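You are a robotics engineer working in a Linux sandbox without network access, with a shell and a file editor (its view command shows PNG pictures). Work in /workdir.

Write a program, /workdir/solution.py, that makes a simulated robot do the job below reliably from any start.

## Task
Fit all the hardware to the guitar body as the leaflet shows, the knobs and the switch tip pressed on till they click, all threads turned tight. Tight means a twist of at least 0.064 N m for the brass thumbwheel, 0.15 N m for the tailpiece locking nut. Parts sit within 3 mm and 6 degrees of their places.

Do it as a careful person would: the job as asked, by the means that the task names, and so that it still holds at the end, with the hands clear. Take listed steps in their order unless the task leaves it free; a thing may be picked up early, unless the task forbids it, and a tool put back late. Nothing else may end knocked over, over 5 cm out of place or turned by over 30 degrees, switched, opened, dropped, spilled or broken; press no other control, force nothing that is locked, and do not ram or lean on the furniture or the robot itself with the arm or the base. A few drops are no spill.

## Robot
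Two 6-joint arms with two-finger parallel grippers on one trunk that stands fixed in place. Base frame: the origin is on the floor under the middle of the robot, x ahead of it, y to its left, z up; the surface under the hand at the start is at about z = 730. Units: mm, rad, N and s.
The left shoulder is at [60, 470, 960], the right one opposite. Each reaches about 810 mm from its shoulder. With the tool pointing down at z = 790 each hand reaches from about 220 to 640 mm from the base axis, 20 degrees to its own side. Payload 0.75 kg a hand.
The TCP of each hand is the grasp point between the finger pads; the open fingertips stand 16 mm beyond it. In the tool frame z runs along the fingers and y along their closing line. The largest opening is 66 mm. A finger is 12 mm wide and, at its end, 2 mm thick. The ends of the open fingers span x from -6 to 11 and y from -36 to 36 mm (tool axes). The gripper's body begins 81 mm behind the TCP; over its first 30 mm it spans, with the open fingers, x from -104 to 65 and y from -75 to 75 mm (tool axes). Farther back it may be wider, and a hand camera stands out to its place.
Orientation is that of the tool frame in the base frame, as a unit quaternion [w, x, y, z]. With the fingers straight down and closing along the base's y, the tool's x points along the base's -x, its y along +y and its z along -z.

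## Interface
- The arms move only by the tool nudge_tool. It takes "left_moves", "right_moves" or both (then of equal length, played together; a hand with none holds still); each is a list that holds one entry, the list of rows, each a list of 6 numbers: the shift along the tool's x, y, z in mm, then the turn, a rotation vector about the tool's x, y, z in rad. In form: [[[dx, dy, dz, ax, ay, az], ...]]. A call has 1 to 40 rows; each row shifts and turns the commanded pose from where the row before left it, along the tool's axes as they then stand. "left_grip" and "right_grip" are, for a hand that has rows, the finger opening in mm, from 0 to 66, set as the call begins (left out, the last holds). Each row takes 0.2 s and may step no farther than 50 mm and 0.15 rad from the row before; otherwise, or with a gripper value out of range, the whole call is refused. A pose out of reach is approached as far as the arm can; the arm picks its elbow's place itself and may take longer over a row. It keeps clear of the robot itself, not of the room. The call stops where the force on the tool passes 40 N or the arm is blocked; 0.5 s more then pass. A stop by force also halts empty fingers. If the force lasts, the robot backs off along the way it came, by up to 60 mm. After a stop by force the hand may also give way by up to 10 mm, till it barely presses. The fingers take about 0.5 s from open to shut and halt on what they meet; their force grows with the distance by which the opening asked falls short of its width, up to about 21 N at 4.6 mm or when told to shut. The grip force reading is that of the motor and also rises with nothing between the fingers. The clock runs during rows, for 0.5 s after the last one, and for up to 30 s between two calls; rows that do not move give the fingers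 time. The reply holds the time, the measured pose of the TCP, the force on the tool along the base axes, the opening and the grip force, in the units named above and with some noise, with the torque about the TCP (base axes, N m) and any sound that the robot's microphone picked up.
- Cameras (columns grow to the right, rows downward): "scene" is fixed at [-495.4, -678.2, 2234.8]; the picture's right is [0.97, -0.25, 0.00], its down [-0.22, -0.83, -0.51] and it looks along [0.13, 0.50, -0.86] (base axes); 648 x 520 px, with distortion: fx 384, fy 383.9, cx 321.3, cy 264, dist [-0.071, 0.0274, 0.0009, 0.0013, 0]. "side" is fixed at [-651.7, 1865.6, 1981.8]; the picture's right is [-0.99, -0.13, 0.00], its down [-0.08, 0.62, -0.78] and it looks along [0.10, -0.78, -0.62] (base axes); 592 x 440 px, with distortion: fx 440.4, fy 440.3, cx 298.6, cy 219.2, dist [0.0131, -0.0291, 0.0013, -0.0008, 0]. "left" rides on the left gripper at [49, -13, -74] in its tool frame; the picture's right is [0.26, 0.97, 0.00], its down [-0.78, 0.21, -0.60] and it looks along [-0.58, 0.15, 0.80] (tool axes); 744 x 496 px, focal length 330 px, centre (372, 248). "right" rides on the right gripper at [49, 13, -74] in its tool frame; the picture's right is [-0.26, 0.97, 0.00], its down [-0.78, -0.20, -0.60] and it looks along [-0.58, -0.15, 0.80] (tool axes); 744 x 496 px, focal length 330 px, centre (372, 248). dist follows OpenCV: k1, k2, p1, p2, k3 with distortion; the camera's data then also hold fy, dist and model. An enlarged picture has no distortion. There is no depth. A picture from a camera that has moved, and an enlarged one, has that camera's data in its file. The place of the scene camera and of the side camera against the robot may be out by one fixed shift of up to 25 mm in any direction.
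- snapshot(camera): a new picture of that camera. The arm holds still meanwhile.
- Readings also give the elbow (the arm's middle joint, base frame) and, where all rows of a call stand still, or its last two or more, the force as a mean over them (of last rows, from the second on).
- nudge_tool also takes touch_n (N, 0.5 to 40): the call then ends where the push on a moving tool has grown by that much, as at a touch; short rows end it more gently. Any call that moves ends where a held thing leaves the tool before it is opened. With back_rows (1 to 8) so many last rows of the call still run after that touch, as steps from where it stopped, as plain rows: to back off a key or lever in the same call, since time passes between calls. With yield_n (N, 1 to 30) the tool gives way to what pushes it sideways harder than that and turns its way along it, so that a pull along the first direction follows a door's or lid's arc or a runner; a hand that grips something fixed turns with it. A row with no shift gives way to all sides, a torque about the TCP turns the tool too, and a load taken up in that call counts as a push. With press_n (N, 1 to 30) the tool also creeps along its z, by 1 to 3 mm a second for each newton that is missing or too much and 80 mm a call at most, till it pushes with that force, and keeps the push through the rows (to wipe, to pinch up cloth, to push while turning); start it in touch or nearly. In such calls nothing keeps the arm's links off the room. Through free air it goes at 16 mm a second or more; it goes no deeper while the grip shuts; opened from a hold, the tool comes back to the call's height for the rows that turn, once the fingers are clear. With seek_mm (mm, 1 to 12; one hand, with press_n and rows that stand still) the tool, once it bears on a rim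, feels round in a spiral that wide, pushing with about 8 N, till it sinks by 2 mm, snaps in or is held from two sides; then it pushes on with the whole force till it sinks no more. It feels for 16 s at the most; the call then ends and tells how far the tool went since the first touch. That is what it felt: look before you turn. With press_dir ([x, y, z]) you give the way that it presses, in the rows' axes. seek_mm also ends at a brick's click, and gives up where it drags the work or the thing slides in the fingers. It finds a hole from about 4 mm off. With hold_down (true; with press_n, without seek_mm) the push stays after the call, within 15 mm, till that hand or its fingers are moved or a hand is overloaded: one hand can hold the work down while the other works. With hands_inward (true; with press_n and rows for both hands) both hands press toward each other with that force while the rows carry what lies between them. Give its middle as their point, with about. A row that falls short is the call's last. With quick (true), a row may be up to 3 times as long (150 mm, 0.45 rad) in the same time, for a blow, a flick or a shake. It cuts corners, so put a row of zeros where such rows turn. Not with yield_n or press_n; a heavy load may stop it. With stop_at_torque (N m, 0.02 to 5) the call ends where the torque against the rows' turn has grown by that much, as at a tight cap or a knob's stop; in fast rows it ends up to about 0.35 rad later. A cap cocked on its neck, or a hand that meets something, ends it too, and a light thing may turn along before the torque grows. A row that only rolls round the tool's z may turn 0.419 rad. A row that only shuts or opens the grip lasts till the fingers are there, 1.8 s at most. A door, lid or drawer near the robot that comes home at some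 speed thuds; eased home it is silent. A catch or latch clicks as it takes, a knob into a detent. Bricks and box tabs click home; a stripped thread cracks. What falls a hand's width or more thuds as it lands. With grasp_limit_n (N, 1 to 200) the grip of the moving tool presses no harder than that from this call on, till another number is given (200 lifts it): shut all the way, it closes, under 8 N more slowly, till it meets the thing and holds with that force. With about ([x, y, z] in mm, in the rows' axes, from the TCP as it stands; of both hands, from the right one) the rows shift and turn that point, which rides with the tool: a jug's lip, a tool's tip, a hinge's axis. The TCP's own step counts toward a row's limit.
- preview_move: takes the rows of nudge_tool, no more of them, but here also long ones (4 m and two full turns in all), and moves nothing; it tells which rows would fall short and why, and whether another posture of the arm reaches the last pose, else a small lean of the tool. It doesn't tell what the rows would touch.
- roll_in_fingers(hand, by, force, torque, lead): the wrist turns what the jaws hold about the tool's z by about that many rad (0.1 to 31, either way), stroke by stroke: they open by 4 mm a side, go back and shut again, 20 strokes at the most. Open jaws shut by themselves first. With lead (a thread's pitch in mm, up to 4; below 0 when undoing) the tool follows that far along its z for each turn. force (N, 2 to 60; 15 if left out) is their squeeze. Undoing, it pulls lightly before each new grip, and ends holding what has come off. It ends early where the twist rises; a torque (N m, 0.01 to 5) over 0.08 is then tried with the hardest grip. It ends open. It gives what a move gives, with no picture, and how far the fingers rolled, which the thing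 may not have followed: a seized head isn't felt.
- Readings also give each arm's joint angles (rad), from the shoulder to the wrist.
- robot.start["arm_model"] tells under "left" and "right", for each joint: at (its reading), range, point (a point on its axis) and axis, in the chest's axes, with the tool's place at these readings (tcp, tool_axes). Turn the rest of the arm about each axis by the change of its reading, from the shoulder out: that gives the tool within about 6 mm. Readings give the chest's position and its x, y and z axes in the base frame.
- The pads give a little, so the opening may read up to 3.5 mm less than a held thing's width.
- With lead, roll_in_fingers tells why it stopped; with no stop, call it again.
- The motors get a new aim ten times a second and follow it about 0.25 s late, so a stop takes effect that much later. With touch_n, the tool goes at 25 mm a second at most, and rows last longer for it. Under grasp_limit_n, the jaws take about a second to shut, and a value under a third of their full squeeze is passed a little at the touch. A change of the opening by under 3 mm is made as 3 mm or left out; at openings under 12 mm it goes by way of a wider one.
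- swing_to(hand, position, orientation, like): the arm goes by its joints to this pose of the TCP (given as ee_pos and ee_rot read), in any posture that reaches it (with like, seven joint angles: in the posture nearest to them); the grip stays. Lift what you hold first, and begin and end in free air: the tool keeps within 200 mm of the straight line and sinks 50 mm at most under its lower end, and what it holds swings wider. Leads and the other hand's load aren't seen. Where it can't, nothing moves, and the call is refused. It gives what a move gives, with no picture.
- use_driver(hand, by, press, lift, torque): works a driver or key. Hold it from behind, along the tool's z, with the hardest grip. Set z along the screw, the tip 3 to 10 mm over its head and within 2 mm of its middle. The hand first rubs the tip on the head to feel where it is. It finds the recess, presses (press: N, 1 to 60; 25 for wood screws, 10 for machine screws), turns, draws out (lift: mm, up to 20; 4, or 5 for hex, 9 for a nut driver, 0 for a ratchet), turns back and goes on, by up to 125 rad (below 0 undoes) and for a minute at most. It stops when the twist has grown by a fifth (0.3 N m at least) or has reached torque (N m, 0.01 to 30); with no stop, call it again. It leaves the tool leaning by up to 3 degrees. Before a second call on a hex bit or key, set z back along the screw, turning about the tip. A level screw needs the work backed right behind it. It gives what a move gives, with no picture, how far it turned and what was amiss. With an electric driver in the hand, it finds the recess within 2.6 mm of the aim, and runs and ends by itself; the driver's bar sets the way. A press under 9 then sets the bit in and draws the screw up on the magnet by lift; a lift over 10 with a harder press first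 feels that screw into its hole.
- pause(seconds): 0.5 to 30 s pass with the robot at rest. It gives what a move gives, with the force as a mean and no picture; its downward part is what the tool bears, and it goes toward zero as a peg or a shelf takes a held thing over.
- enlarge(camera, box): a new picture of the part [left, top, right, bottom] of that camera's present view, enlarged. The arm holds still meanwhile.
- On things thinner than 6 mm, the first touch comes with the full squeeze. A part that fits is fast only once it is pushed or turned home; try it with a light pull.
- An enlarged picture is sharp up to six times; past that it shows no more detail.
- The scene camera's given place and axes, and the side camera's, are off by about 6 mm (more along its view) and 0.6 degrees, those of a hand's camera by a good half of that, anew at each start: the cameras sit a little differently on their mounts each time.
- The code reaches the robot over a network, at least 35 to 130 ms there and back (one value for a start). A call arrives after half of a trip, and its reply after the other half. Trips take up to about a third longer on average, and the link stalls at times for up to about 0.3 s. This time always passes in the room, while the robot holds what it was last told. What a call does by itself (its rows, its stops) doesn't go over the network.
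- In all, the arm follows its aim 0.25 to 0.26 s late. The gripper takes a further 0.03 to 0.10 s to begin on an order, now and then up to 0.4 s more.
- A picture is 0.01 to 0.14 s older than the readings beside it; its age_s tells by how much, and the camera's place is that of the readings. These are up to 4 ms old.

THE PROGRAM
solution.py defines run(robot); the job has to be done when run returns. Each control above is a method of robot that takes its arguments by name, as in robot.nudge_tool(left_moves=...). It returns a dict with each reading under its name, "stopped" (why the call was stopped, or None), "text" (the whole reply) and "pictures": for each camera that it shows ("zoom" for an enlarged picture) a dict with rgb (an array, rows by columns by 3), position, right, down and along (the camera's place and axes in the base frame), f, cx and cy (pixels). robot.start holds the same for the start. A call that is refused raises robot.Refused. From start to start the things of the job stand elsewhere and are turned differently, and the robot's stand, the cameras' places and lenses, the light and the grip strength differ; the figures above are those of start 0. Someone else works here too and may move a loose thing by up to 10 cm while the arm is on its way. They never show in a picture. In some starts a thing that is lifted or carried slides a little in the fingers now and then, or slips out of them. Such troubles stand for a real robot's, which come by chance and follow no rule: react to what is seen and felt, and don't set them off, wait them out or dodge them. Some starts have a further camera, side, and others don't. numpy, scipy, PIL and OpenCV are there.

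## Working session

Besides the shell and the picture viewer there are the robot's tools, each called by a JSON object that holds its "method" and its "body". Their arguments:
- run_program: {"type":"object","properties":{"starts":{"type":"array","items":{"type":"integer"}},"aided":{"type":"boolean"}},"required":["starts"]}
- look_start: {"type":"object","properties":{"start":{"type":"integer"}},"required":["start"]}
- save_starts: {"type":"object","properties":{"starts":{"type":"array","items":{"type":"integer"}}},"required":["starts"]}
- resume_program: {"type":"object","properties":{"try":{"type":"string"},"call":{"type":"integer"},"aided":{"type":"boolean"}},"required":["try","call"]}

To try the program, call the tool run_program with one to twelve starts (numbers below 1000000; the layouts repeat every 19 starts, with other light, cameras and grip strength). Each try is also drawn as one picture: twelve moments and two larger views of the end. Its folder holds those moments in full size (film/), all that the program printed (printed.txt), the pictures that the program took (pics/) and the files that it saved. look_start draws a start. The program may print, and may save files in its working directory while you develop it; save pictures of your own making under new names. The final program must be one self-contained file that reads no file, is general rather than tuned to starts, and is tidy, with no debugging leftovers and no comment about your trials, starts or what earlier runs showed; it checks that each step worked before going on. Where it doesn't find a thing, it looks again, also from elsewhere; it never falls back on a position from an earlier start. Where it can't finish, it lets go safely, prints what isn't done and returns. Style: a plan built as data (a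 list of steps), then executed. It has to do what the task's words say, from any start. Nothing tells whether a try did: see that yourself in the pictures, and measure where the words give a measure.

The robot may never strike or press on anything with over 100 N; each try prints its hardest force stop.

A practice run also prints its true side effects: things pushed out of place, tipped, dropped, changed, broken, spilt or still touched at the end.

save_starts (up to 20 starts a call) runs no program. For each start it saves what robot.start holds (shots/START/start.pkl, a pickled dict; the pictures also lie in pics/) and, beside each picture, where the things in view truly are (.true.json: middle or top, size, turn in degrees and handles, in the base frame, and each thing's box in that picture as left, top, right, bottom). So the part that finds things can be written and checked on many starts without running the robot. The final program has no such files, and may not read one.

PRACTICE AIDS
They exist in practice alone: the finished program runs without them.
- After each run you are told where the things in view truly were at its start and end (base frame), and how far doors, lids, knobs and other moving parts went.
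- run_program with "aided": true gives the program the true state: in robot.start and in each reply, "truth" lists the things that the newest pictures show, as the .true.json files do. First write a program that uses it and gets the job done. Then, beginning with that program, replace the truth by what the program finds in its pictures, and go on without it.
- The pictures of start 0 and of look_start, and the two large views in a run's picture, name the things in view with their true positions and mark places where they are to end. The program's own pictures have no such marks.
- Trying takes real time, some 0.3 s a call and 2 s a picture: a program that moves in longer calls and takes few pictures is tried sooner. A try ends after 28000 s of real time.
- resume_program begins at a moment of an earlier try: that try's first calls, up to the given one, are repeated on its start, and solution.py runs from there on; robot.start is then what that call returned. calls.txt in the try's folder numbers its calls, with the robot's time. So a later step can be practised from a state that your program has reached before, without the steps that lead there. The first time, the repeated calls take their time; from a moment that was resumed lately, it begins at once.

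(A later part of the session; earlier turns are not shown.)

View /workdir/pics/m.png

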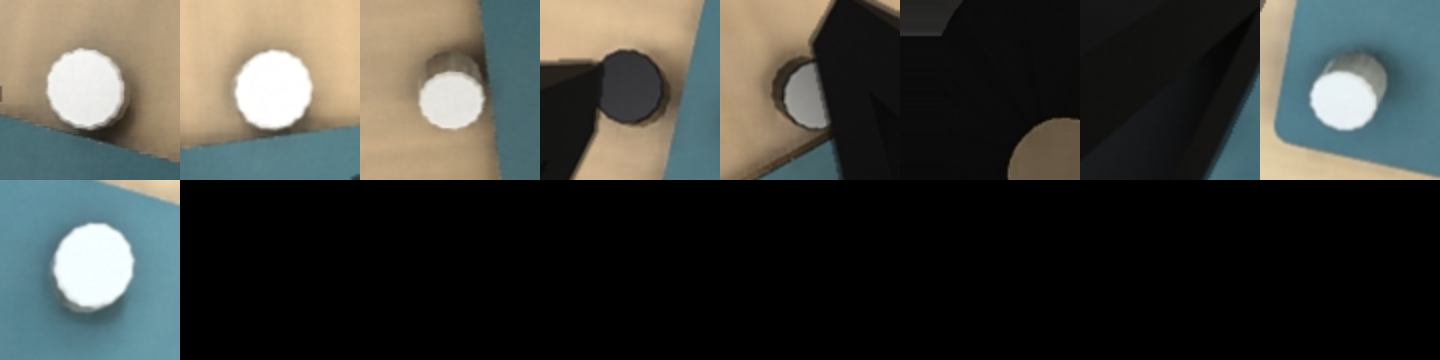

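```bash
cd /workdir; ls; ls src dev; wc -l src/*; cat dev/build.sh
```

```text
__pycache__
dev
old
pics
runs
shots
solution.py
src
start0
dev:
D2.pkl
G0.pkl
G1.pkl
M0.pkl
TRUTH.pkl
ba0.py
ba1.py
ba2.py
base0.py
boot.py
build.sh
c2.py
c3.py
c4.py
crops.py
det.py
devlog.py
dyn.py
finger.py
finger2.py
fl.py
gm2.py
gmodel.py
ke.py
kin0.py
lib.py
load.py
mech.py
mont.py
outline.txt
pdims.py
plot.py
rl.py
sid.py
sid2.py
state_R.pkl
state_pickup.pkl
state_shim.pkl
state_wheel1.pkl
state_wheel2.pkl
state_wheel3.pkl
truth.py
v8.pkl
x1.py
x2.py
x3.py
x4.py
x5.py
x6.py
x7.py

src:
a_geometry.py
b_edges.py
c_shapes.py
d_arm.py
e_bench.py
f_sight.py
g_travel.py
h_find.py
  104 src/a_geometry.py
  195 src/b_edges.py
  177 src/c_shapes.py
  290 src/d_arm.py
   92 src/e_bench.py
   73 src/f_sight.py
  116 src/g_travel.py
  200 src/h_find.py
 1247 total
#!/bin/bash
# build.sh [dev scripts]: concatenates src (+ dev logging + scripts) into solution.py
cd /workdir
if [ -n "$1" ]; then (cat src/*.py dev/devlog.py; cd dev; cat "$@") > solution.py; else cat src/*.py > solution.py; fi
python3 -m py_compile solution.py && wc -l solution.py
```

```bash
cd /workdir; cat src/a_geometry.py src/b_edges.py
```

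```text
from contextlib import suppress
from dataclasses import dataclass, field
from itertools import product

import cv2
import numpy as np
from scipy.interpolate import CubicSpline
from scipy.spatial.transform import Rotation


class Trouble(Exception):
    """A step didn't work out."""


# ----------------------------------------------------------------------------
# Geometry. A pose is a 4 x 4 matrix; lengths are in mm, angles in rad.
# ----------------------------------------------------------------------------
EX, EY, EZ = np.eye(3)
DEG = np.pi / 180


def unit(v):
    v = np.asarray(v, float)
    return v / np.maximum(np.linalg.norm(v, axis=-1, keepdims=True), 1e-12)


def norm(v):
    return float(np.linalg.norm(v))


def cross(a, b):
    a, b = np.asarray(a), np.asarray(b)
    return np.stack([a[..., 1] * b[..., 2] - a[..., 2] * b[..., 1],
                     a[..., 2] * b[..., 0] - a[..., 0] * b[..., 2],
                     a[..., 0] * b[..., 1] - a[..., 1] * b[..., 0]], axis=-1)


def rot(vector):
    return cv2.Rodrigues(np.array(vector, float))[0]


def rotvec(R):
    skew = 0.5 * np.array([R[2, 1] - R[1, 2], R[0, 2] - R[2, 0], R[1, 0] - R[0, 1]])
    sine, cosine = norm(skew), 0.5 * (np.trace(R) - 1)
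    if cosine < -0.9:
        return Rotation.from_matrix(R).as_rotvec()
    return skew * (np.arctan2(sine, cosine) / sine if sine > 1e-9 else 1.0)


def pose(p=(0, 0, 0), R=None):
    T = np.eye(4)
    T[:3, 3] = p
    if R is not None:
        T[:3, :3] = R
    return T


def inverse(T):
    return pose(-T[:3, :3].T @ T[:3, 3], T[:3, :3].T)


def apply(T, points):
    return np.asarray(points, float) @ T[:3, :3].T + T[:3, 3]


def shifted(T, by):
    return pose(T[:3, 3] + by, T[:3, :3])


def turned(T, vector, about):
    R = rot(vector)
    return pose(about + R @ (T[:3, 3] - about), R @ T[:3, :3])


def gap(A, B):
    """The shift and the turn that lead from pose A to pose B."""
    return np.r_[B[:3, 3] - A[:3, 3], rotvec(B[:3, :3] @ A[:3, :3].T)]


def blend(A, B, share):
    step = gap(A, B) * share
    return pose(A[:3, 3] + step[:3], rot(step[3:]) @ A[:3, :3])


def turn_onto(a, b):
    """The least turn that lays direction a onto direction b."""
    axis = cross(a, b)
    if norm(axis) < 1e-9 and a @ b < 0:
        return np.pi * unit(cross(a, EX if abs(a[0]) < 0.9 else EY))
    return unit(axis) * np.arctan2(norm(axis), a @ b)


def angle(a, b):
    return float(np.arccos(np.clip(unit(a) @ unit(b), -1, 1)))


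def wrap(a, period=2 * np.pi):
    return (a + period / 2) % period - period / 2


def heading(a):
    return np.stack([np.cos(a), np.sin(a), np.zeros_like(a)], axis=-1)


# ----------------------------------------------------------------------------
# Pictures, and fitting the edges of a known shape to them.
# ----------------------------------------------------------------------------
ANY = np.zeros(3)
LIGHT = np.array([0.58, 0.58, 0.58])
BLUE = np.array([-0.45, -0.25, 0.95])
TEAL = np.array([-1.0, 0.3, 0.5])
WOOD = np.array([0.7, 0.6, -0.4])


class View:
    """One picture, with the pose T of its camera and a mask of what is hidden."""

    def __init__(self, picture, T, scale=1.0):
        self.rgb = cv2.resize(np.ascontiguousarray(picture["rgb"]), None, fx=scale, fy=scale, interpolation=cv2.INTER_AREA)
        self.image = cv2.GaussianBlur(self.rgb.astype(np.float32), (0, 0), 0.7)
        self.f = picture["f"] * scale
        self.centre = np.array([picture["cx"], picture["cy"]]) * scale - 0.5
        self.T = T
        self.hidden = np.zeros(self.rgb.shape[:2], np.uint8)

    def project(self, points):
        c = (np.asarray(points, float) - self.T[:3, 3]) @ self.T[:3, :3]
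        return self.f * c[..., :2] / np.maximum(c[..., 2:], 1.0) + self.centre

    def depth(self, points):
        return (np.asarray(points, float) - self.T[:3, 3]) @ self.T[:3, 2]

    def ray(self, uv):
        d = (np.asarray(uv, float) - self.centre) / self.f
        return np.concatenate([d, np.ones_like(d[..., :1])], axis=-1) @ self.T[:3, :3].T

    def on_level(self, uv, z):
        ray = self.ray(uv)
        return self.T[:3, 3] + ray * (z - self.T[2, 3]) / np.minimum(ray[..., 2:], -1e-3)

    def sample(self, uv, image=None):
        uv = np.asarray(uv, np.float32)
        return cv2.remap(self.image if image is None else image, uv[..., 0], uv[..., 1],
                         cv2.INTER_LINEAR, borderMode=cv2.BORDER_REPLICATE)

    def sees(self, uv, mask=None, border=3):
        mask = self.hidden if mask is None else mask
        rows, cols = mask.shape
        u, v = np.round(np.clip(uv, -1e4, 1e4)).astype(int).T
        inside = (u >= border) & (v >= border) & (u < cols - border) & (v < rows - border)
        return inside & (mask[np.clip(v, 0, rows - 1), np.clip(u, 0, cols - 1)] == 0)

    def mask(self, solids, grow=0, base=None):
        """Marks the pixels that convex solids, given by their corners, cover."""
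        mask = np.zeros_like(self.hidden) if base is None else base.copy()
        for corners in solids:
            ahead = corners[self.depth(corners) > 5]
            if len(ahead) >= 3:
                hull = cv2.convexHull(np.clip(self.project(ahead), -2e4, 2e4).round().astype(np.int32))
                cv2.fillConvexPoly(mask, hull, 1)
                if grow:
                    cv2.polylines(mask, [hull], True, 1, 2 * int(grow))
        return mask


def edges(points, tangents, sides, colour=ANY, weight=1.0):
    """Edge samples, one a row. `sides` point to where the picture has more of `colour`."""
    points = np.asarray(points, float).reshape(-1, 3)
    columns = [np.broadcast_to(c, points.shape) for c in (points, tangents, sides, colour)]
    return np.hstack(columns + [np.full((len(points), 1), weight)])


def line(a, b, side, colour=ANY, step=2.0, weight=1.0, count=None):
    a, b = np.array(a, float), np.array(b, float)
    n = count or max(2, int(norm(b - a) / step))
    return edges(a + np.outer((np.arange(n) + 0.5) / n, b - a), unit(b - a), side, colour, weight)


def circle(centre, radius, colour=ANY, count=24, weight=1.0):
    out = heading((np.arange(count) + 0.5) * 2 * np.pi / count)
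    return edges(np.array(centre) + radius * out, cross(EZ, out), -out, colour, weight)


def moved(E, T):
    R = T[:3, :3].T
    return np.hstack([E[:, :3] @ R + T[:3, 3], E[:, 3:6] @ R, E[:, 6:9] @ R, E[:, 9:]])


def in_picture(view, E):
    """Where edge samples lie in a view, and their normals there."""
    uv = view.project(E[:, :3])
    along = unit(view.project(E[:, :3] + 0.1 * E[:, 3:6]) - uv)
    normal = np.c_[along[:, 1], -along[:, 0]]
    side = view.project(E[:, :3] + 0.1 * E[:, 6:9]) - uv
    return uv, normal * np.where((side * normal).sum(1) < 0, -1.0, 1.0)[:, None]


def strength(slope, colour):
    """How much a change of colour looks like the expected edge."""
    size = np.linalg.norm(slope, axis=-1)
    signed = (slope * colour).sum(-1)
    return np.where(colour.any(-1), np.clip(1.5 * signed, 0, size), size)


def find_edges(view, E, reach, mask=None):
    """Searches across each sample. Gives which were seen, the edges' pixels, normals and contrasts,
    and whether each edge runs the way it should."""
    uv, normal = in_picture(view, E)
    index = np.flatnonzero(view.sees(uv, mask) & (view.depth(E[:, :3]) > 20))
    uv, normal = uv[index], normal[index]
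    if not len(index):
        return index, uv, normal, np.zeros(0), np.zeros(0, bool)
    half = int(np.ceil(reach)) + 2
    steps = np.arange(-half, half + 1.0)
    across = uv[:, None] + steps[None, :, None] * normal[:, None]
    along = np.c_[-normal[:, 1], normal[:, 0]][:, None]
    profile = sum(view.sample(across + k * along) for k in (-1.5, 0, 1.5)) / 3
    score = strength(profile[:, 2:] - profile[:, :-2], E[index, None, 9:12])
    peak = (score[:, 1:-1] >= score[:, 2:]) & (score[:, 1:-1] > score[:, :-2])
    clear = view.sees(across[:, 2:-2].reshape(-1, 2), mask).reshape(len(index), -1)
    merit = np.sqrt(score[:, 1:-1]) * peak * clear * np.exp(-0.5 * (steps[2:-2] / reach) ** 2)
    best = merit.argmax(1) + 1
    rows = np.arange(len(index))
    a, b, c = score[rows, best - 1], score[rows, best], score[rows, best + 1]
    offset = steps[best + 1] + np.clip(0.5 * (a - c) / np.minimum(a - 2 * b + c, -1e-6), -0.5, 0.5)
    at = (uv + offset[:, None] * normal)[:, None]
    askew = np.linalg.norm(view.sample(at + 1.5 * along) - view.sample(at - 1.5 * along), axis=-1)[:, 0] / 1.5
    return index, at[:, 0], normal, b * (merit[rows, best - 1] > 0), askew < 0.42 * b


@dataclass
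class Fit:
    T: np.ndarray
    support: float      # share of the samples in view that lie on an edge
    worst: float        # the same for the samples that run in the worst direction
    count: int          # samples that lie on an edge
    seen: float         # share of all samples that are in view
    cov: np.ndarray     # of the shift of `about` and the turn


def fit_edges(views, shape, T, spread, reaches, masks=None, about=None, mean=None, noise=1.2):
    """Moves pose T till a shape's edge samples, fixed or by eye and pixel size, lie on the views' edges.

    `spread` is the prior about pose `mean`: six deviations, or an information matrix.
    `reaches` are the search distances in pixels of the rounds, coarse to fine."""
    masks = masks or [None] * len(views)
    mean = T if mean is None else mean
    local = np.zeros(3) if about is None else apply(inverse(T), about)
    prior = np.diag(np.array(spread, float) ** -2) if np.ndim(spread) == 1 else spread
    for reach in reaches:
        found, full = [], 1
        for view, mask in zip(views, masks):
            eye = apply(inverse(T), view.T[:3, 3])
            E = shape(eye, norm(eye) / view.f) if callable(shape) else shape
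            index, target, normal, contrast, aligned = find_edges(view, moved(E, T), reach, mask)
            trust = E[index, 12] * np.clip((contrast - 3) / 12, 0, 1)
            found.append((view, E[index, :3], target, normal, trust, aligned))
            full += len(E)
        for cutoff in (1.6 * reach, reach, max(0.7 * reach, 1.5)):
            centre = apply(T, local)
            information, hits = prior.copy(), []
            pull = prior @ np.r_[apply(mean, local) - centre, rotvec(mean[:3, :3] @ T[:3, :3].T)]
            for view, points, target, normal, trust, aligned in found:
                P = apply(T, points)
                uv = view.project(P)
                error = ((target - uv) * normal).sum(1)
                in_camera = np.c_[normal * view.f, -((uv - view.centre) * normal).sum(1)]
                push = in_camera @ view.T[:3, :3].T / np.maximum(view.depth(P), 1)[:, None]
                J = np.c_[push, cross(P - centre, push)]
                w = trust * np.clip(1 - (error / cutoff) ** 2, 0, 1) ** 2 / max(noise, 0.6 * reach) ** 2
                information += J.T @ (J * w[:, None])
                pull += J.T @ (w * error)
                hits.append(np.c_[unit(push[:, :2]), (abs(error) < 1.3) & (trust > 0.2) & aligned])
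            step = np.linalg.solve(information, pull)
            T = shifted(turned(T, step[3:], centre), step[:3])
    hits = np.vstack(hits)
    facing = (hits[:, :2] @ heading(np.arange(12) * np.pi / 12)[:, :2].T) ** 4
    return Fit(T, hits[:, 2].sum() / max(len(hits), 1), (hits[:, 2] @ facing / (facing.sum(0) + 0.1)).min(),
               int(hits[:, 2].sum()), len(hits) / full, np.linalg.inv(information))


def best_shift(view, E, reach, mask=None):
    """The shift in pixels that lays the samples best on edges, and how well they lie then."""
    uv, normal = in_picture(view, E)
    keep = view.sees(uv, mask)
    if keep.sum() < 6:
        return np.zeros(2), 0.0
    thin = max(1, int(keep.sum()) // 120)
    uv, normal, E = uv[keep][::thin], normal[keep][::thin], E[keep][::thin]
    stride = max(1.0, reach / 12)
    ticks = np.arange(-reach, reach + 0.1, stride)
    shifts = np.array(list(product(ticks, ticks)))
    at = uv[None] + shifts[:, None]
    slope = view.sample(at + stride * normal) - view.sample(at - stride * normal)
    score = np.minimum(strength(slope, E[None, :, 9:12]), 30) @ E[:, 12] / (30 * E[:, 12].sum())
    best = int((score * (1 - 0.15 * (shifts ** 2).sum(1) / reach ** 2)).argmax())
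    return shifts[best], float(score[best])
```

```bash
cd /workdir; cat src/c_shapes.py src/d_arm.py
```

```text
# ----------------------------------------------------------------------------
# What the things look like. The work frame has its origin on the job board under the
# guitar's middle, y from the neck to the tail and z up. A part's frame has its origin in
# the middle of its underside and x along its length.
# ----------------------------------------------------------------------------
TABLE, TOP, FLOOR = -9.0, 42.0, 26.0    # heights: bench, guitar top, cavity floor
BOARD = (-170, 160, -370, 370)
CAVITIES = [(0, 0), (0, -90)]
POSTS = [(-37, 48), (37, 48)]
STUDS = [(-41, 102), (41, 102)]
VOLUME_POTS = [(-92, 32), (-126, 72)]
TONE_POTS = [(-88, 96), (-108, 142)]
SWITCH = (88, -134)
PEGS = [(33, 236), (33, 288), (33, 340)]
BARS = [(104, 265, 68, 8), (104, 315, 68, 8)] + [(101 + x, y, 8, 46) for x in (-40, 40) for y in (-258, -334)]
BINDING = np.array([
    (-29.0, -185.9), (-33.1, -177.7), (-33.5, -167.0), (-34.2, -154.9), (-36.9, -144.9),
    (-41.9, -137.5), (-49.7, -134.4), (-57.7, -135.7), (-65.1, -140.0), (-71.2, -147.6),
    (-75.9, -156.4), (-81.0, -163.0), (-88.8, -165.5), (-96.9, -164.1), (-104.7, -159.8),
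    (-111.2, -151.9), (-115.3, -140.6), (-117.4, -126.9), (-117.5, -110.5), (-114.7, -92.4),
    (-109.1, -74.5), (-104.1, -58.9), (-102.0, -45.6), (-103.2, -32.5), (-107.3, -19.1),
    (-115.4, -3.1), (-129.4, 18.2), (-139.7, 35.5), (-146.4, 52.6), (-150.1, 70.1),
    (-151.4, 87.1), (-150.6, 104.4), (-147.3, 122.0), (-142.0, 137.7), (-134.5, 151.5),
    (-124.6, 163.3), (-112.3, 173.2), (-98.2, 181.1), (-83.4, 187.0), (-66.0, 191.9),
    (-41.4, 196.1), (-16.3, 197.8), (12.4, 197.8), (37.6, 196.0), (62.6, 191.5), (80.4, 186.1),
    (94.8, 180.0), (108.5, 172.2), (120.7, 162.7), (130.8, 151.8), (138.9, 139.0), (145.0, 124.1),
    (149.0, 107.0), (150.8, 89.7), (150.7, 72.8), (148.5, 55.0), (143.5, 37.0), (135.0, 18.9),
    (121.0, -2.3), (111.2, -18.2), (105.9, -30.9), (103.2, -43.7), (102.8, -60.2), (109.2, -84.8),
    (119.9, -110.0), (124.9, -131.6), (124.6, -150.0), (121.6, -165.3), (116.8, -178.7),
    (110.5, -189.2), (102.8, -195.8), (93.6, -198.6), (84.4, -197.6), (77.2, -193.6),
    (72.7, -186.6), (69.8, -177.6), (66.3, -168.4), (59.9, -161.9), (52.4, -160.2),
    (44.6, -161.4), (38.8, -166.4), (35.9, -173.4), (33.5, -182.3), (27.9, -189.4)])


def rounded_box(length, width, corner, step=2.5):
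    """Points round a rectangle with rounded corners, in order, and their outward normals."""
    points, normals = [], []
    inner = np.array([length / 2 - corner, width / 2 - corner, 0])
    count = int(np.clip(np.ceil(corner * 2.5 / step), 2, 12))
    for quarter in range(4):
        out = heading((quarter + (np.arange(count) + 0.5) / count) * np.pi / 2)
        side = heading(np.array((quarter + 1) * np.pi / 2)).round()
        start, end = np.sign(out[0]) * inner, np.sign(side + cross(EZ, side)) * inner
        n = int(norm(end - start) / step)
        points += [start + corner * out, start + corner * side + np.outer((np.arange(n) + 0.5) / max(n, 1), end - start)]
        normals += [out, np.tile(side, (n, 1))]
    return np.vstack(points), np.vstack(normals)


def rim(length, width, corner, at, colour=ANY, step=2.5):
    points, normals = rounded_box(length, width, corner, step)
    return edges(points + at, cross(EZ, normals), -normals, colour)


def spot(radius, at, colour=-LIGHT, count=12):
    return circle(at, radius, colour, count)


class Kind:
    """A kind of part: a prism with rounded corners, and the marks on its two faces."""

    def __init__(self, name, size, corner=None, chamfer=0.0, crown=0.0, marks=(), bore=0.0):
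        self.name = name
        self.length, self.width, self.height = size
        self.round = corner is None
        self.chamfer, self.crown, self.bore = chamfer, crown, bore
        corner = self.width / 2 if self.round else corner
        step = min(2.5, self.width / 12)
        self.points, self.normals = rounded_box(self.length, self.width, corner, step)
        self.ring = rim(self.length, self.width, corner, (0, 0, 0), step=step)
        self.marks = np.vstack([np.zeros((0, 13)), *marks])
        self.middle = EZ * self.height / 2
        self.corners = np.vstack([self.points, self.points + EZ * (self.height + crown)])
        self.skin = np.vstack([self.corners, self.points * 0.4, self.points + self.middle])

    def edges(self, eye, pixel):
        """The edges that are seen from a point given in the part's frame, with pixels of this size."""
        sight = unit(eye - self.middle - self.points)
        facing = (sight * self.normals).sum(1)
        above, below = eye[2] > self.height + 3, eye[2] < -3
        foot, shoulder, top = self.ring.copy(), self.ring.copy(), self.ring.copy()
        shoulder[:, 2] = self.height - 1.2 * self.chamfer
        top[:, :3] += self.height * EZ - self.chamfer * self.normals
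        slope_seen, wall_seen = facing + 0.85 * sight[:, 2] > 0.15, facing * self.height > 2 * pixel
        found = [foot[wall_seen | below]]
        if self.chamfer > 2.5 * pixel:
            found += [top[slope_seen | above], shoulder[wall_seen | slope_seen]]
        else:
            found.append(((top + shoulder) / 2)[wall_seen | slope_seen | above])
        for k in np.flatnonzero((facing > 0) != np.roll(facing > 0, 1)):
            k = k if abs(facing[k]) < abs(facing[k - 1]) else k - 1
            if abs(sight[k, 2]) < 0.95:
                found.append(line(foot[k, :3], shoulder[k, :3], -self.normals[k], step=1.2))
        return np.vstack(found + [self.marks] * int(above))


PAIR = (-1, 1)
SIX = np.arange(6) - 2.5
WHEEL = Kind("thumbwheel", (19.8, 19.8, 6), chamfer=0.9, marks=[spot(2.7, (0, 0, 6), count=16)])
NUT = Kind("locking nut", (17.9, 17.9, 12), chamfer=0.9, bore=3.2)
KNOB = Kind("knob", (24.1, 24.1, 14), chamfer=1.0, bore=3.2)
TIP = Kind("switch tip", (11, 11, 15), chamfer=1.0, bore=2.0)
BRIDGE = Kind("bridge", (88.1, 14.15, 9), 7, crown=4,
              marks=[spot(2.8, (37 * s, 0, 9), count=16) for s in PAIR]
              + [rim(7.7, 8.2, 1, (10.25 * k, 0, 12.1), -BLUE, 3.0) for k in SIX])
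TAILPIECE = Kind("tailpiece", (101.1, 19.2, 12), 9.55, crown=4,
                 marks=[spot(3.3, (41 * s, 0, 12), count=20) for s in PAIR])
SHIM = Kind("shim", (68.5, 36.5, 7.5), 0.3)
PICKUP = Kind("pickup", (70.1, 38.1, 19.5), 3.2, crown=0.7,
              marks=[spot(2.27, (10 * k, 9 * s, 20.4), count=8) for k in SIX for s in PAIR])
SURROUND = Kind("surround", (90.1, 46.1, 8), 3.2,
                marks=[rim(71, 39, 2.2, (0, 0, 8), -LIGHT)]
                + [spot(1.45, (40.5 * s, 18 * t, 8), count=6) for s in PAIR for t in PAIR])
KINDS = [WHEEL, NUT, KNOB, TIP, BRIDGE, TAILPIECE, SHIM, PICKUP, SURROUND]
CAPS = [NUT, KNOB, TIP]     # these have their hole in one end only


def binding(count):
    """Points along the middle of the guitar's white edge, and their outward normals."""
    run = np.r_[0, np.cumsum(np.linalg.norm(np.diff(BINDING, axis=0), axis=1))]
    curve, at = CubicSpline(run, BINDING), np.linspace(2, run[-1] - 2, count)
    return np.c_[curve(at), np.full(count, TOP)], cross(EZ, np.c_[unit(curve(at, 1)), np.zeros(count)])


def guitar_edges():
    points, out = binding(330)
    x0, x1, y0, y1 = BOARD
    found = [edges(points + s * 1.08 * out, cross(out, EZ), -s * out, LIGHT) for s in PAIR]
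    found.append(rim(x1 - x0, y1 - y0, 8, ((x0 + x1) / 2, (y0 + y1) / 2, 0), TEAL, 5.0))
    found += [rim(71.85, 39.85, 2, (*xy, TOP), -WOOD) for xy in CAVITIES]
    found += [circle((*xy, TOP + 1.6), 6.1, BLUE) for xy in POSTS]
    found += [circle((*xy, TOP + 3.1), 7.1, BLUE) for xy in STUDS]
    found.append(circle((*SWITCH, TOP + 1), 16.05, LIGHT, 40))
    for xy, out in product(VOLUME_POTS + TONE_POTS, heading(np.arange(6) * np.pi / 3 + np.pi / 2)):
        middle, along = np.r_[xy, TOP + 2.65] + 5.8 * out, 2.5 * cross(EZ, out)
        found.append(line(middle - along, middle + along, -out, BLUE, count=3))
    return np.vstack(found)


GUITAR_EDGES = guitar_edges()

# The fingers, in the tool's frame.
PAD_X, FINGER_END = 3.5, 16.0


def finger_edges(opening):
    found = []
    for s in PAIR:
        near = np.array([PAD_X + 4.88, s * (opening / 2 + 1.8), FINGER_END])
        far = np.array([PAD_X - 4.88, s * (opening / 2 - 0.1), FINGER_END])
        up_near, up_far = np.array([0.196, s * 0.443, -1]), np.array([-0.366, s * 0.101, -1])
        found += [line(far + EX, far + 8.8 * EX, (0, -s, 0.3), LIGHT, count=12),
                  line(far + 2 * up_far, far + 50 * up_far, (0, -s, 0), LIGHT, count=30),
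                  line(near + 3 * up_near, near + 30 * up_near, (1, 0, 0.3), LIGHT, count=20)]
    return np.vstack(found)


def finger_solids(opening):
    blade = [(-4.9, 0, 16), (4.9, 0, 16), (-4.9, 1.9, 16), (4.9, 1.9, 16), (15, 5, -35), (15, 24.6, -35),
             (-23.5, 5, -35), (-23.5, 24, -35), (-33.5, 7.5, -62), (17.5, 7.5, -62)]
    root = [(x, y, z) for x, z in ((-32, -62), (-2, -35), (18, -35), (23, -40), (25, -48), (25, -66))
            for y in (4, 28)]
    return [(np.array(solid) + (PAD_X, opening / 2, 0)) * (1, s, 1) for solid in (blade, root) for s in PAIR]


def finger_points(opening):
    """Points on the fingers' skin, for keeping them off things."""
    return np.array([(PAD_X + x, s * (opening / 2 + y), FINGER_END - up)
                     for up in (0, 3, 7, 12, 19, 28, 40, 55) for s in PAIR
                     for x in (-5 - 0.37 * up, 0, 5 + 0.2 * up) for y in (0.1 * up, 2 + 0.44 * up)])


BODY_POINTS = np.array(list(product(np.linspace(-104, 65, 9), np.linspace(-75, 75, 7), (-81.0,)))
                       + list(product((-104, 65), np.linspace(-75, 75, 7), (-111.0,)))
                       + list(product((-70, 70), (-60, 0, 60), (-160.0, -220.0))))


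# ----------------------------------------------------------------------------
# One arm: its kinematics, what its readings are off by, and how its soft joints are led.
# ----------------------------------------------------------------------------
JOINTS = [0, 1, 3, 4, 5, 6]
DOWN = np.diag([-1.0, 1.0, -1.0])
LEAST_BEND = 0.36                                           # of the elbow; straighter is out of reach
FRICTION = np.array([5.3, 5, 5, 1.5, 1.2, 4.3]) * 1e-3      # how far an aim must lead an unloaded joint
LEAST_STEP = np.array([1.5, 1.5, 1.5, 0, 0, 1.5]) * 1e-3
DROOP = np.array([0, 40, 29, 150, 45, 0]) * 1e-6            # for each mm of the hand's lever
STIFFNESS = np.array([43, 265, 227, 10.4, 37, 10.4]) * 1e3  # N mm / rad
LOCAL_ERROR = np.array([0.9, 0.9, 0.7, 0.004, 0.004, 0.004])


def about_axis(k, a):
    """Rotation matrices about the k-th axis."""
    a = np.asarray(a, float)
    R = np.zeros(a.shape + (3, 3))
    i, j = (k + 1) % 3, (k + 2) % 3
    R[..., k, k] = 1
    R[..., i, i] = R[..., j, j] = np.cos(a)
    R[..., j, i] = np.sin(a)
    R[..., i, j] = -np.sin(a)
    return R


def pointing(azimuth, tilt):
    """Tool axes for fingers that lean from straight down toward an azimuth, closing level."""
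    return about_axis(2, azimuth) @ about_axis(1, -np.asarray(tilt, float)) @ DOWN


def frame_of(picture):
    axes = np.array([picture["right"], picture["down"], picture["along"]]).T
    return pose(picture["position"], Rotation.from_matrix(axes).as_matrix())


class Chain:
    """Waist, shoulder, elbow and a ball wrist, with all angles counted right-handed."""

    def __init__(self, model, chest):
        point = np.array(model["point"])[JOINTS] + chest
        mirror = np.sign(model["axis"][0][2])
        self.sign = np.array([mirror, 1, 1, mirror, 1, mirror])
        self.start = np.array(model["at"])[JOINTS] * self.sign
        self.limits = np.sort(np.array(model["range"])[JOINTS] * self.sign[:, None], axis=1)
        self.shoulder = point[1]
        upper = (point[2] - point[1]) @ about_axis(2, self.start[0])
        self.upper, self.crook = norm(upper), np.arctan2(upper[0], upper[2]) - self.start[1]
        self.fore, self.hand = norm(point[4] - point[2]), norm(np.array(model["tcp"]) + chest - point[4])

    def links(self, q):
        """The tool's pose, and each joint's axis and a point on it."""
        waist = about_axis(2, q[0])
        fore = waist @ about_axis(1, q[1] + q[2])
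        rolled = fore @ about_axis(2, q[3])
        R = rolled @ about_axis(1, q[4]) @ about_axis(2, q[5])
        elbow = self.shoulder + self.upper * (waist @ about_axis(1, q[1] + self.crook))[:, 2]
        wrist = elbow + self.fore * fore[:, 2]
        axes = np.array([EZ, waist[:, 1], waist[:, 1], fore[:, 2], rolled[:, 1], R[:, 2]])
        points = np.array([self.shoulder, self.shoulder, elbow, wrist, wrist, wrist])
        return pose(wrist + self.hand * R[:, 2], R), axes, points

    def forward(self, q):
        return self.links(q)[0]

    def jacobian(self, q, point=(0, 0, 0)):
        """How a point, given in the tool's frame, shifts and turns with each joint."""
        T, axes, points = self.links(q)
        return np.hstack([cross(axes, apply(T, point) - points), axes]).T

    def inverse(self, T):
        """Joint angles for one pose or many; the elbow is straight where they are too far."""
        R = T[..., :3, :3]
        wrist = T[..., :3, 3] - self.hand * R[..., 2] - self.shoulder
        a, b = self.upper, self.fore
        bend = np.arccos(np.clip(((wrist ** 2).sum(-1) - a * a - b * b) / (2 * a * b), -1, 1))
        waist = np.arctan2(wrist[..., 1], wrist[..., 0])
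        lean = (np.arctan2(np.hypot(wrist[..., 0], wrist[..., 1]), wrist[..., 2])
                - np.arctan2(b * np.sin(bend), a + b * np.cos(bend)))
        M = np.swapaxes(about_axis(2, waist) @ about_axis(1, lean + bend), -1, -2) @ R
        return np.stack([waist, lean - self.crook, bend + self.crook, np.arctan2(M[..., 1, 2], M[..., 0, 2]),
                         np.arccos(np.clip(M[..., 2, 2], -1, 1)), np.arctan2(M[..., 2, 1], -M[..., 2, 0])], -1)

    def room(self, q):
        """How far, in rad, joint angles are from the nearest limit or stretched posture."""
        inside = np.minimum(q - self.limits[:, 0], self.limits[:, 1] - q).min(-1) - 0.05
        return np.minimum.reduce([inside, q[..., 2] - self.crook - LEAST_BEND, q[..., 4] - 0.3,
                                  1.5 - abs(q[..., 3])])


class Arm:
    def __init__(self, robot, side):
        self.robot, self.side = robot, side
        self.chain = Chain(robot.start["arm_model"][side], np.array(robot.start["chest position"]).round(-1))
        self.q = self.chain.start.copy()                # as read
        self.aim = self.q.copy()                        # as commanded
        self.slack = np.zeros((2, 6))                   # learnt: more lead, going back and forth
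        self.opening = robot.start[side + "_gripper_width"]
        self.force, self.torque, self.heard = np.zeros(3), np.zeros(3), ""
        self.held = None
        self.mount = inverse(self.chain.forward(self.q)) @ frame_of(robot.start["pictures"][side])
        self.given_mount = self.mount
        # The error of the readings: joint offsets, the base's place in the work frame, an
        # offset of the tool, and a remainder that holds only near where it was seen.
        self.error = np.zeros(21)
        self.error[6:9] = -450, 0, -739
        self.cov = np.diag(np.r_[0.06, 0.015, 0.015, [0.05] * 3, 100, 100, 12,
                                 [0.8] * 3, [0.004] * 3, LOCAL_ERROR] ** 2)
        self.seen_at = self.q

    # -- Where the tool truly is

    def tool_at(self, q, error=None):
        e = self.error if error is None else error
        T = self.chain.forward(q + e[:6]) @ pose(e[9:12], rot(e[12:15]))
        return pose(T[:3, 3] + e[6:9] + e[15:18], rot(e[18:]) @ T[:3, :3])

    @property
    def tool(self):
        return self.tool_at(self.q)

    def joints_for(self, T):
        e, T = self.error, np.array(T)
        T[..., :3, 3] -= e[6:9] + e[15:18]
        T[..., :3, :3] = rot(-e[18:]) @ T[..., :3, :3]
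        return self.chain.inverse(T @ inverse(pose(e[9:12], rot(e[12:15])))) - e[:6]

    def room(self, T):
        return self.chain.room(self.joints_for(T))

    def doubt(self):
        """Ages the remainder. Gives how the tool's pose hangs on the error, and its covariance."""
        keep = np.r_[np.ones(15), np.full(6, 0.97 * np.exp(-norm(self.q - self.seen_at) / 0.8))]
        self.error, self.seen_at = self.error * keep, self.q
        self.cov = self.cov * np.outer(keep, keep) + np.diag((1 - keep ** 2) * np.r_[np.zeros(15), LOCAL_ERROR ** 2])
        T = self.tool
        H = np.array([gap(T, self.tool_at(self.q, self.error + 1e-5 * e)) for e in np.eye(21)]).T / 1e-5
        return H, H @ self.cov @ H.T

    def correct(self, H, prior, T, posterior):
        """Takes in that the tool was seen at pose T."""
        gain = self.cov @ H.T @ np.linalg.inv(prior)
        for _ in range(3):
            self.error = self.error + gain @ gap(self.tool, T)
        self.cov = self.cov - gain @ (prior - posterior) @ gain.T

    # -- Calls to the robot

    def read(self, reply):
        """Takes a reply's readings. Joints, elbow and tool together give finer angles than each."""
        value = {k[len(self.side) + 1:]: np.array(v) for k, v in reply.items() if k.startswith(self.side + "_")}
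        q = value["joint angles"][JOINTS] * self.chain.sign
        T, axes, points = self.chain.links(q)
        measured = pose(value["ee_pos"], Rotation.from_quat(np.roll(value["ee_rot"], -1)).as_matrix())
        elbow = cross(axes, points[2] - points).T * (np.arange(6) < 2)
        noise = np.r_[[4e-4] * 6, [0.08] * 3, [8e-4] * 3, [0.08] * 3]
        A = np.vstack([np.eye(6), self.chain.jacobian(q), elbow]) / noise[:, None]
        b = np.r_[np.zeros(6), gap(T, measured), value["elbow"] - points[2]] / noise
        self.q = q + np.linalg.lstsq(A, b, rcond=None)[0]
        self.opening = float(value["gripper_width"])
        self.force = value.get("mean force", value["contact_force"])
        self.torque = value["wrist_torque"]
        self.heard = reply["text"]
        return reply

    def rows_for(self, aims):
        rows, T = [], self.chain.forward(self.aim)
        for aim in aims:
            goal = self.chain.forward(aim)
            step = gap(T, goal)
            rolls = norm(step[:3]) < 1e-6 and norm(cross(step[3:], T[:3, 2])) < 1e-6
            count = int(max(norm(step[:3]) / 49, norm(step[3:]) / (0.41 if rolls else 0.148))) + 1
            for left in range(count, 0, -1):
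                after = blend(T, goal, 1 / left)
                local = inverse(T) @ after
                rows.append(np.r_[local[:3, 3], rotvec(local[:3, :3])].tolist())
                T = after
        return rows

    def send(self, aims, grip=None, **options):
        """Plays these aims as rows. Tells whether the call ended at the torque asked for."""
        rows = self.rows_for(aims)
        if grip is not None:
            options[self.side + "_grip"] = float(np.clip(grip, 0, 66))
        for first in range(0, len(rows), 40):
            reply = self.read(self.robot.nudge_tool(**{self.side + "_moves": [rows[first:first + 40]]}, **options))
            if reply["stopped"]:
                self.stand()
                if "stop_at_torque" in options and "torque" in reply["stopped"]:
                    return True
                raise Trouble(f"the {self.side} arm was stopped: {reply['stopped']}")
        self.aim = np.array(aims[-1])
        return False

    def swing(self, q):
        """Goes to these joint angles by an absolute command, so that the aim is known."""
        T = self.chain.forward(q)
        like = np.insert(q * self.chain.sign, 2, 0.0)
        self.read(self.robot.swing_to(hand=self.side, position=T[:3, 3].tolist(), like=like.tolist(),
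                                      orientation=np.roll(Rotation.from_matrix(T[:3, :3]).as_quat(), 1).tolist()))
        self.aim = np.array(q)

    def holding(self, q, way=0):
        """The aim that brings joints to these angles the given way, or holds them there at ease."""
        droop = DROOP * self.chain.jacobian(q, (0, 0, -130))[2]
        lead = FRICTION + 0.38 * abs(droop) + np.diff(self.slack, axis=0)[0] / 2
        return q + droop + self.slack.mean(0) + way * lead

    def stand(self):
        """Takes up again after a stop, which leaves the aim unknown."""
        self.aim = self.holding(self.q)
        with suppress(self.robot.Refused):
            self.swing(self.aim)

    def rest(self, rows=1):
        self.send([self.aim] * rows)

    def grip(self, opening, force=200):
        self.send([self.aim], grip=opening, grasp_limit_n=force)

    # -- Moves

    def follow(self, path, grip=None, learn=0.2, **options):
        """Leads the joints through these angles, each by what its friction takes."""
        aims, last, way = [], self.q, np.zeros(6)
        for q in path:
            moves = abs(q - last) > np.where(np.sign(q - last) == way, 0, LEAST_STEP)
            way, last = np.where(moves, np.sign(q - last), way), np.where(moves, q, last)
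            aims.append(self.holding(last, way))
        if self.send(aims + aims[-1:], grip, **options):
            return True
        self.slack += learn * np.clip(last - self.q, -0.01, 0.01) * np.array([way < 0, way > 0])

    def line(self, T, step=12.0, about=(0, 0, 0)):
        """Joint angles along a straight way from here to pose T, easing out at its end."""
        pivot = pose(about)
        start, goal = self.tool @ pivot, T @ pivot
        way = gap(start, goal)
        count = int(np.ceil(1.5 * max(norm(way[:3]) / step, norm(way[3:]) / 0.13, 0.1)))
        shares = np.arange(1, count + 1) / count
        shares = 1.5 * shares - 0.5 * shares ** 3
        path = self.joints_for([blend(start, goal, s) @ inverse(pivot) for s in shares])
        if self.chain.room(path).min() < -0.2 or abs(np.diff(np.vstack([self.q, path]), axis=0)).max() > 1.0:
            raise Trouble(f"the {self.side} arm can't reach there")
        # The wrist makes up for waist and elbow moves that are too small to be made well.
        idle = (abs(path - self.q).max(0) < 0.004) & np.array([1, 0, 1, 0, 0, 0], bool)
        J = self.chain.jacobian(self.q, about)[[0, 1, 2, 5]]
        path[:, ~idle] += (path - self.q)[:, idle] @ (np.linalg.pinv(J[:, ~idle]) @ J[:, idle]).T
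        path[:, idle] = self.q[idle]
        return path

    def move(self, T, step=12.0, about=(0, 0, 0), **how):
        self.follow(self.line(T, step, about), **how)

    def roll(self, by, step=0.4, **options):
        """Turns the last joint alone."""
        count = int(abs(by) / step) + 1
        return self.send([self.aim + np.eye(6)[5] * by * k / count for k in range(1, count + 1)], **options)

    def press(self, force, about, steps=3):
        """Pushes down through a point of the tool with about this force."""
        bend = -force * self.chain.jacobian(self.q + self.error[:6], about)[2] / STIFFNESS
        aim = self.holding(self.q, np.tanh(bend / 0.002)) + bend
        self.send([self.aim + (aim - self.aim) * k / steps for k in range(1, steps + 1)] + [aim])

    # -- Pictures

    def view(self, box=None, f=None):
        """A picture of the hand's camera, posed in the work frame, with the fingers masked."""
        if box is None:
            picture = self.robot.snapshot(camera=self.side)["pictures"][self.side]
        else:
            picture = self.robot.enlarge(camera=self.side, box=box)["pictures"]["zoom"]
        view = View(picture, self.mount, min(f / picture["f"], 1.0) if f else 1.0)
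        view.hidden = view.mask(finger_solids(self.opening), view.f / 130)
        view.T = self.tool @ self.mount
        return view

    def calibrate_mount(self, picture):
        """Finds how the camera sits on the hand from where it sees the fingers."""
        view, E = View(picture, self.given_mount), finger_edges(self.opening)
        shift, _ = best_shift(view, E, 30)
        guess = pose(view.T[:3, :3] @ np.r_[shift, 0] * 100 / view.f)
        fit = fit_edges([view], E, guess, [5] * 3 + [0.004] * 3, (16, 10, 5, 3, 2, 2),
                        mean=np.eye(4), noise=0.5)
        if fit.support > 0.5:
            self.mount = view.T = inverse(fit.T) @ self.given_mount
        view.hidden = view.mask(finger_solids(66), 18)
        self.open_view = view
```

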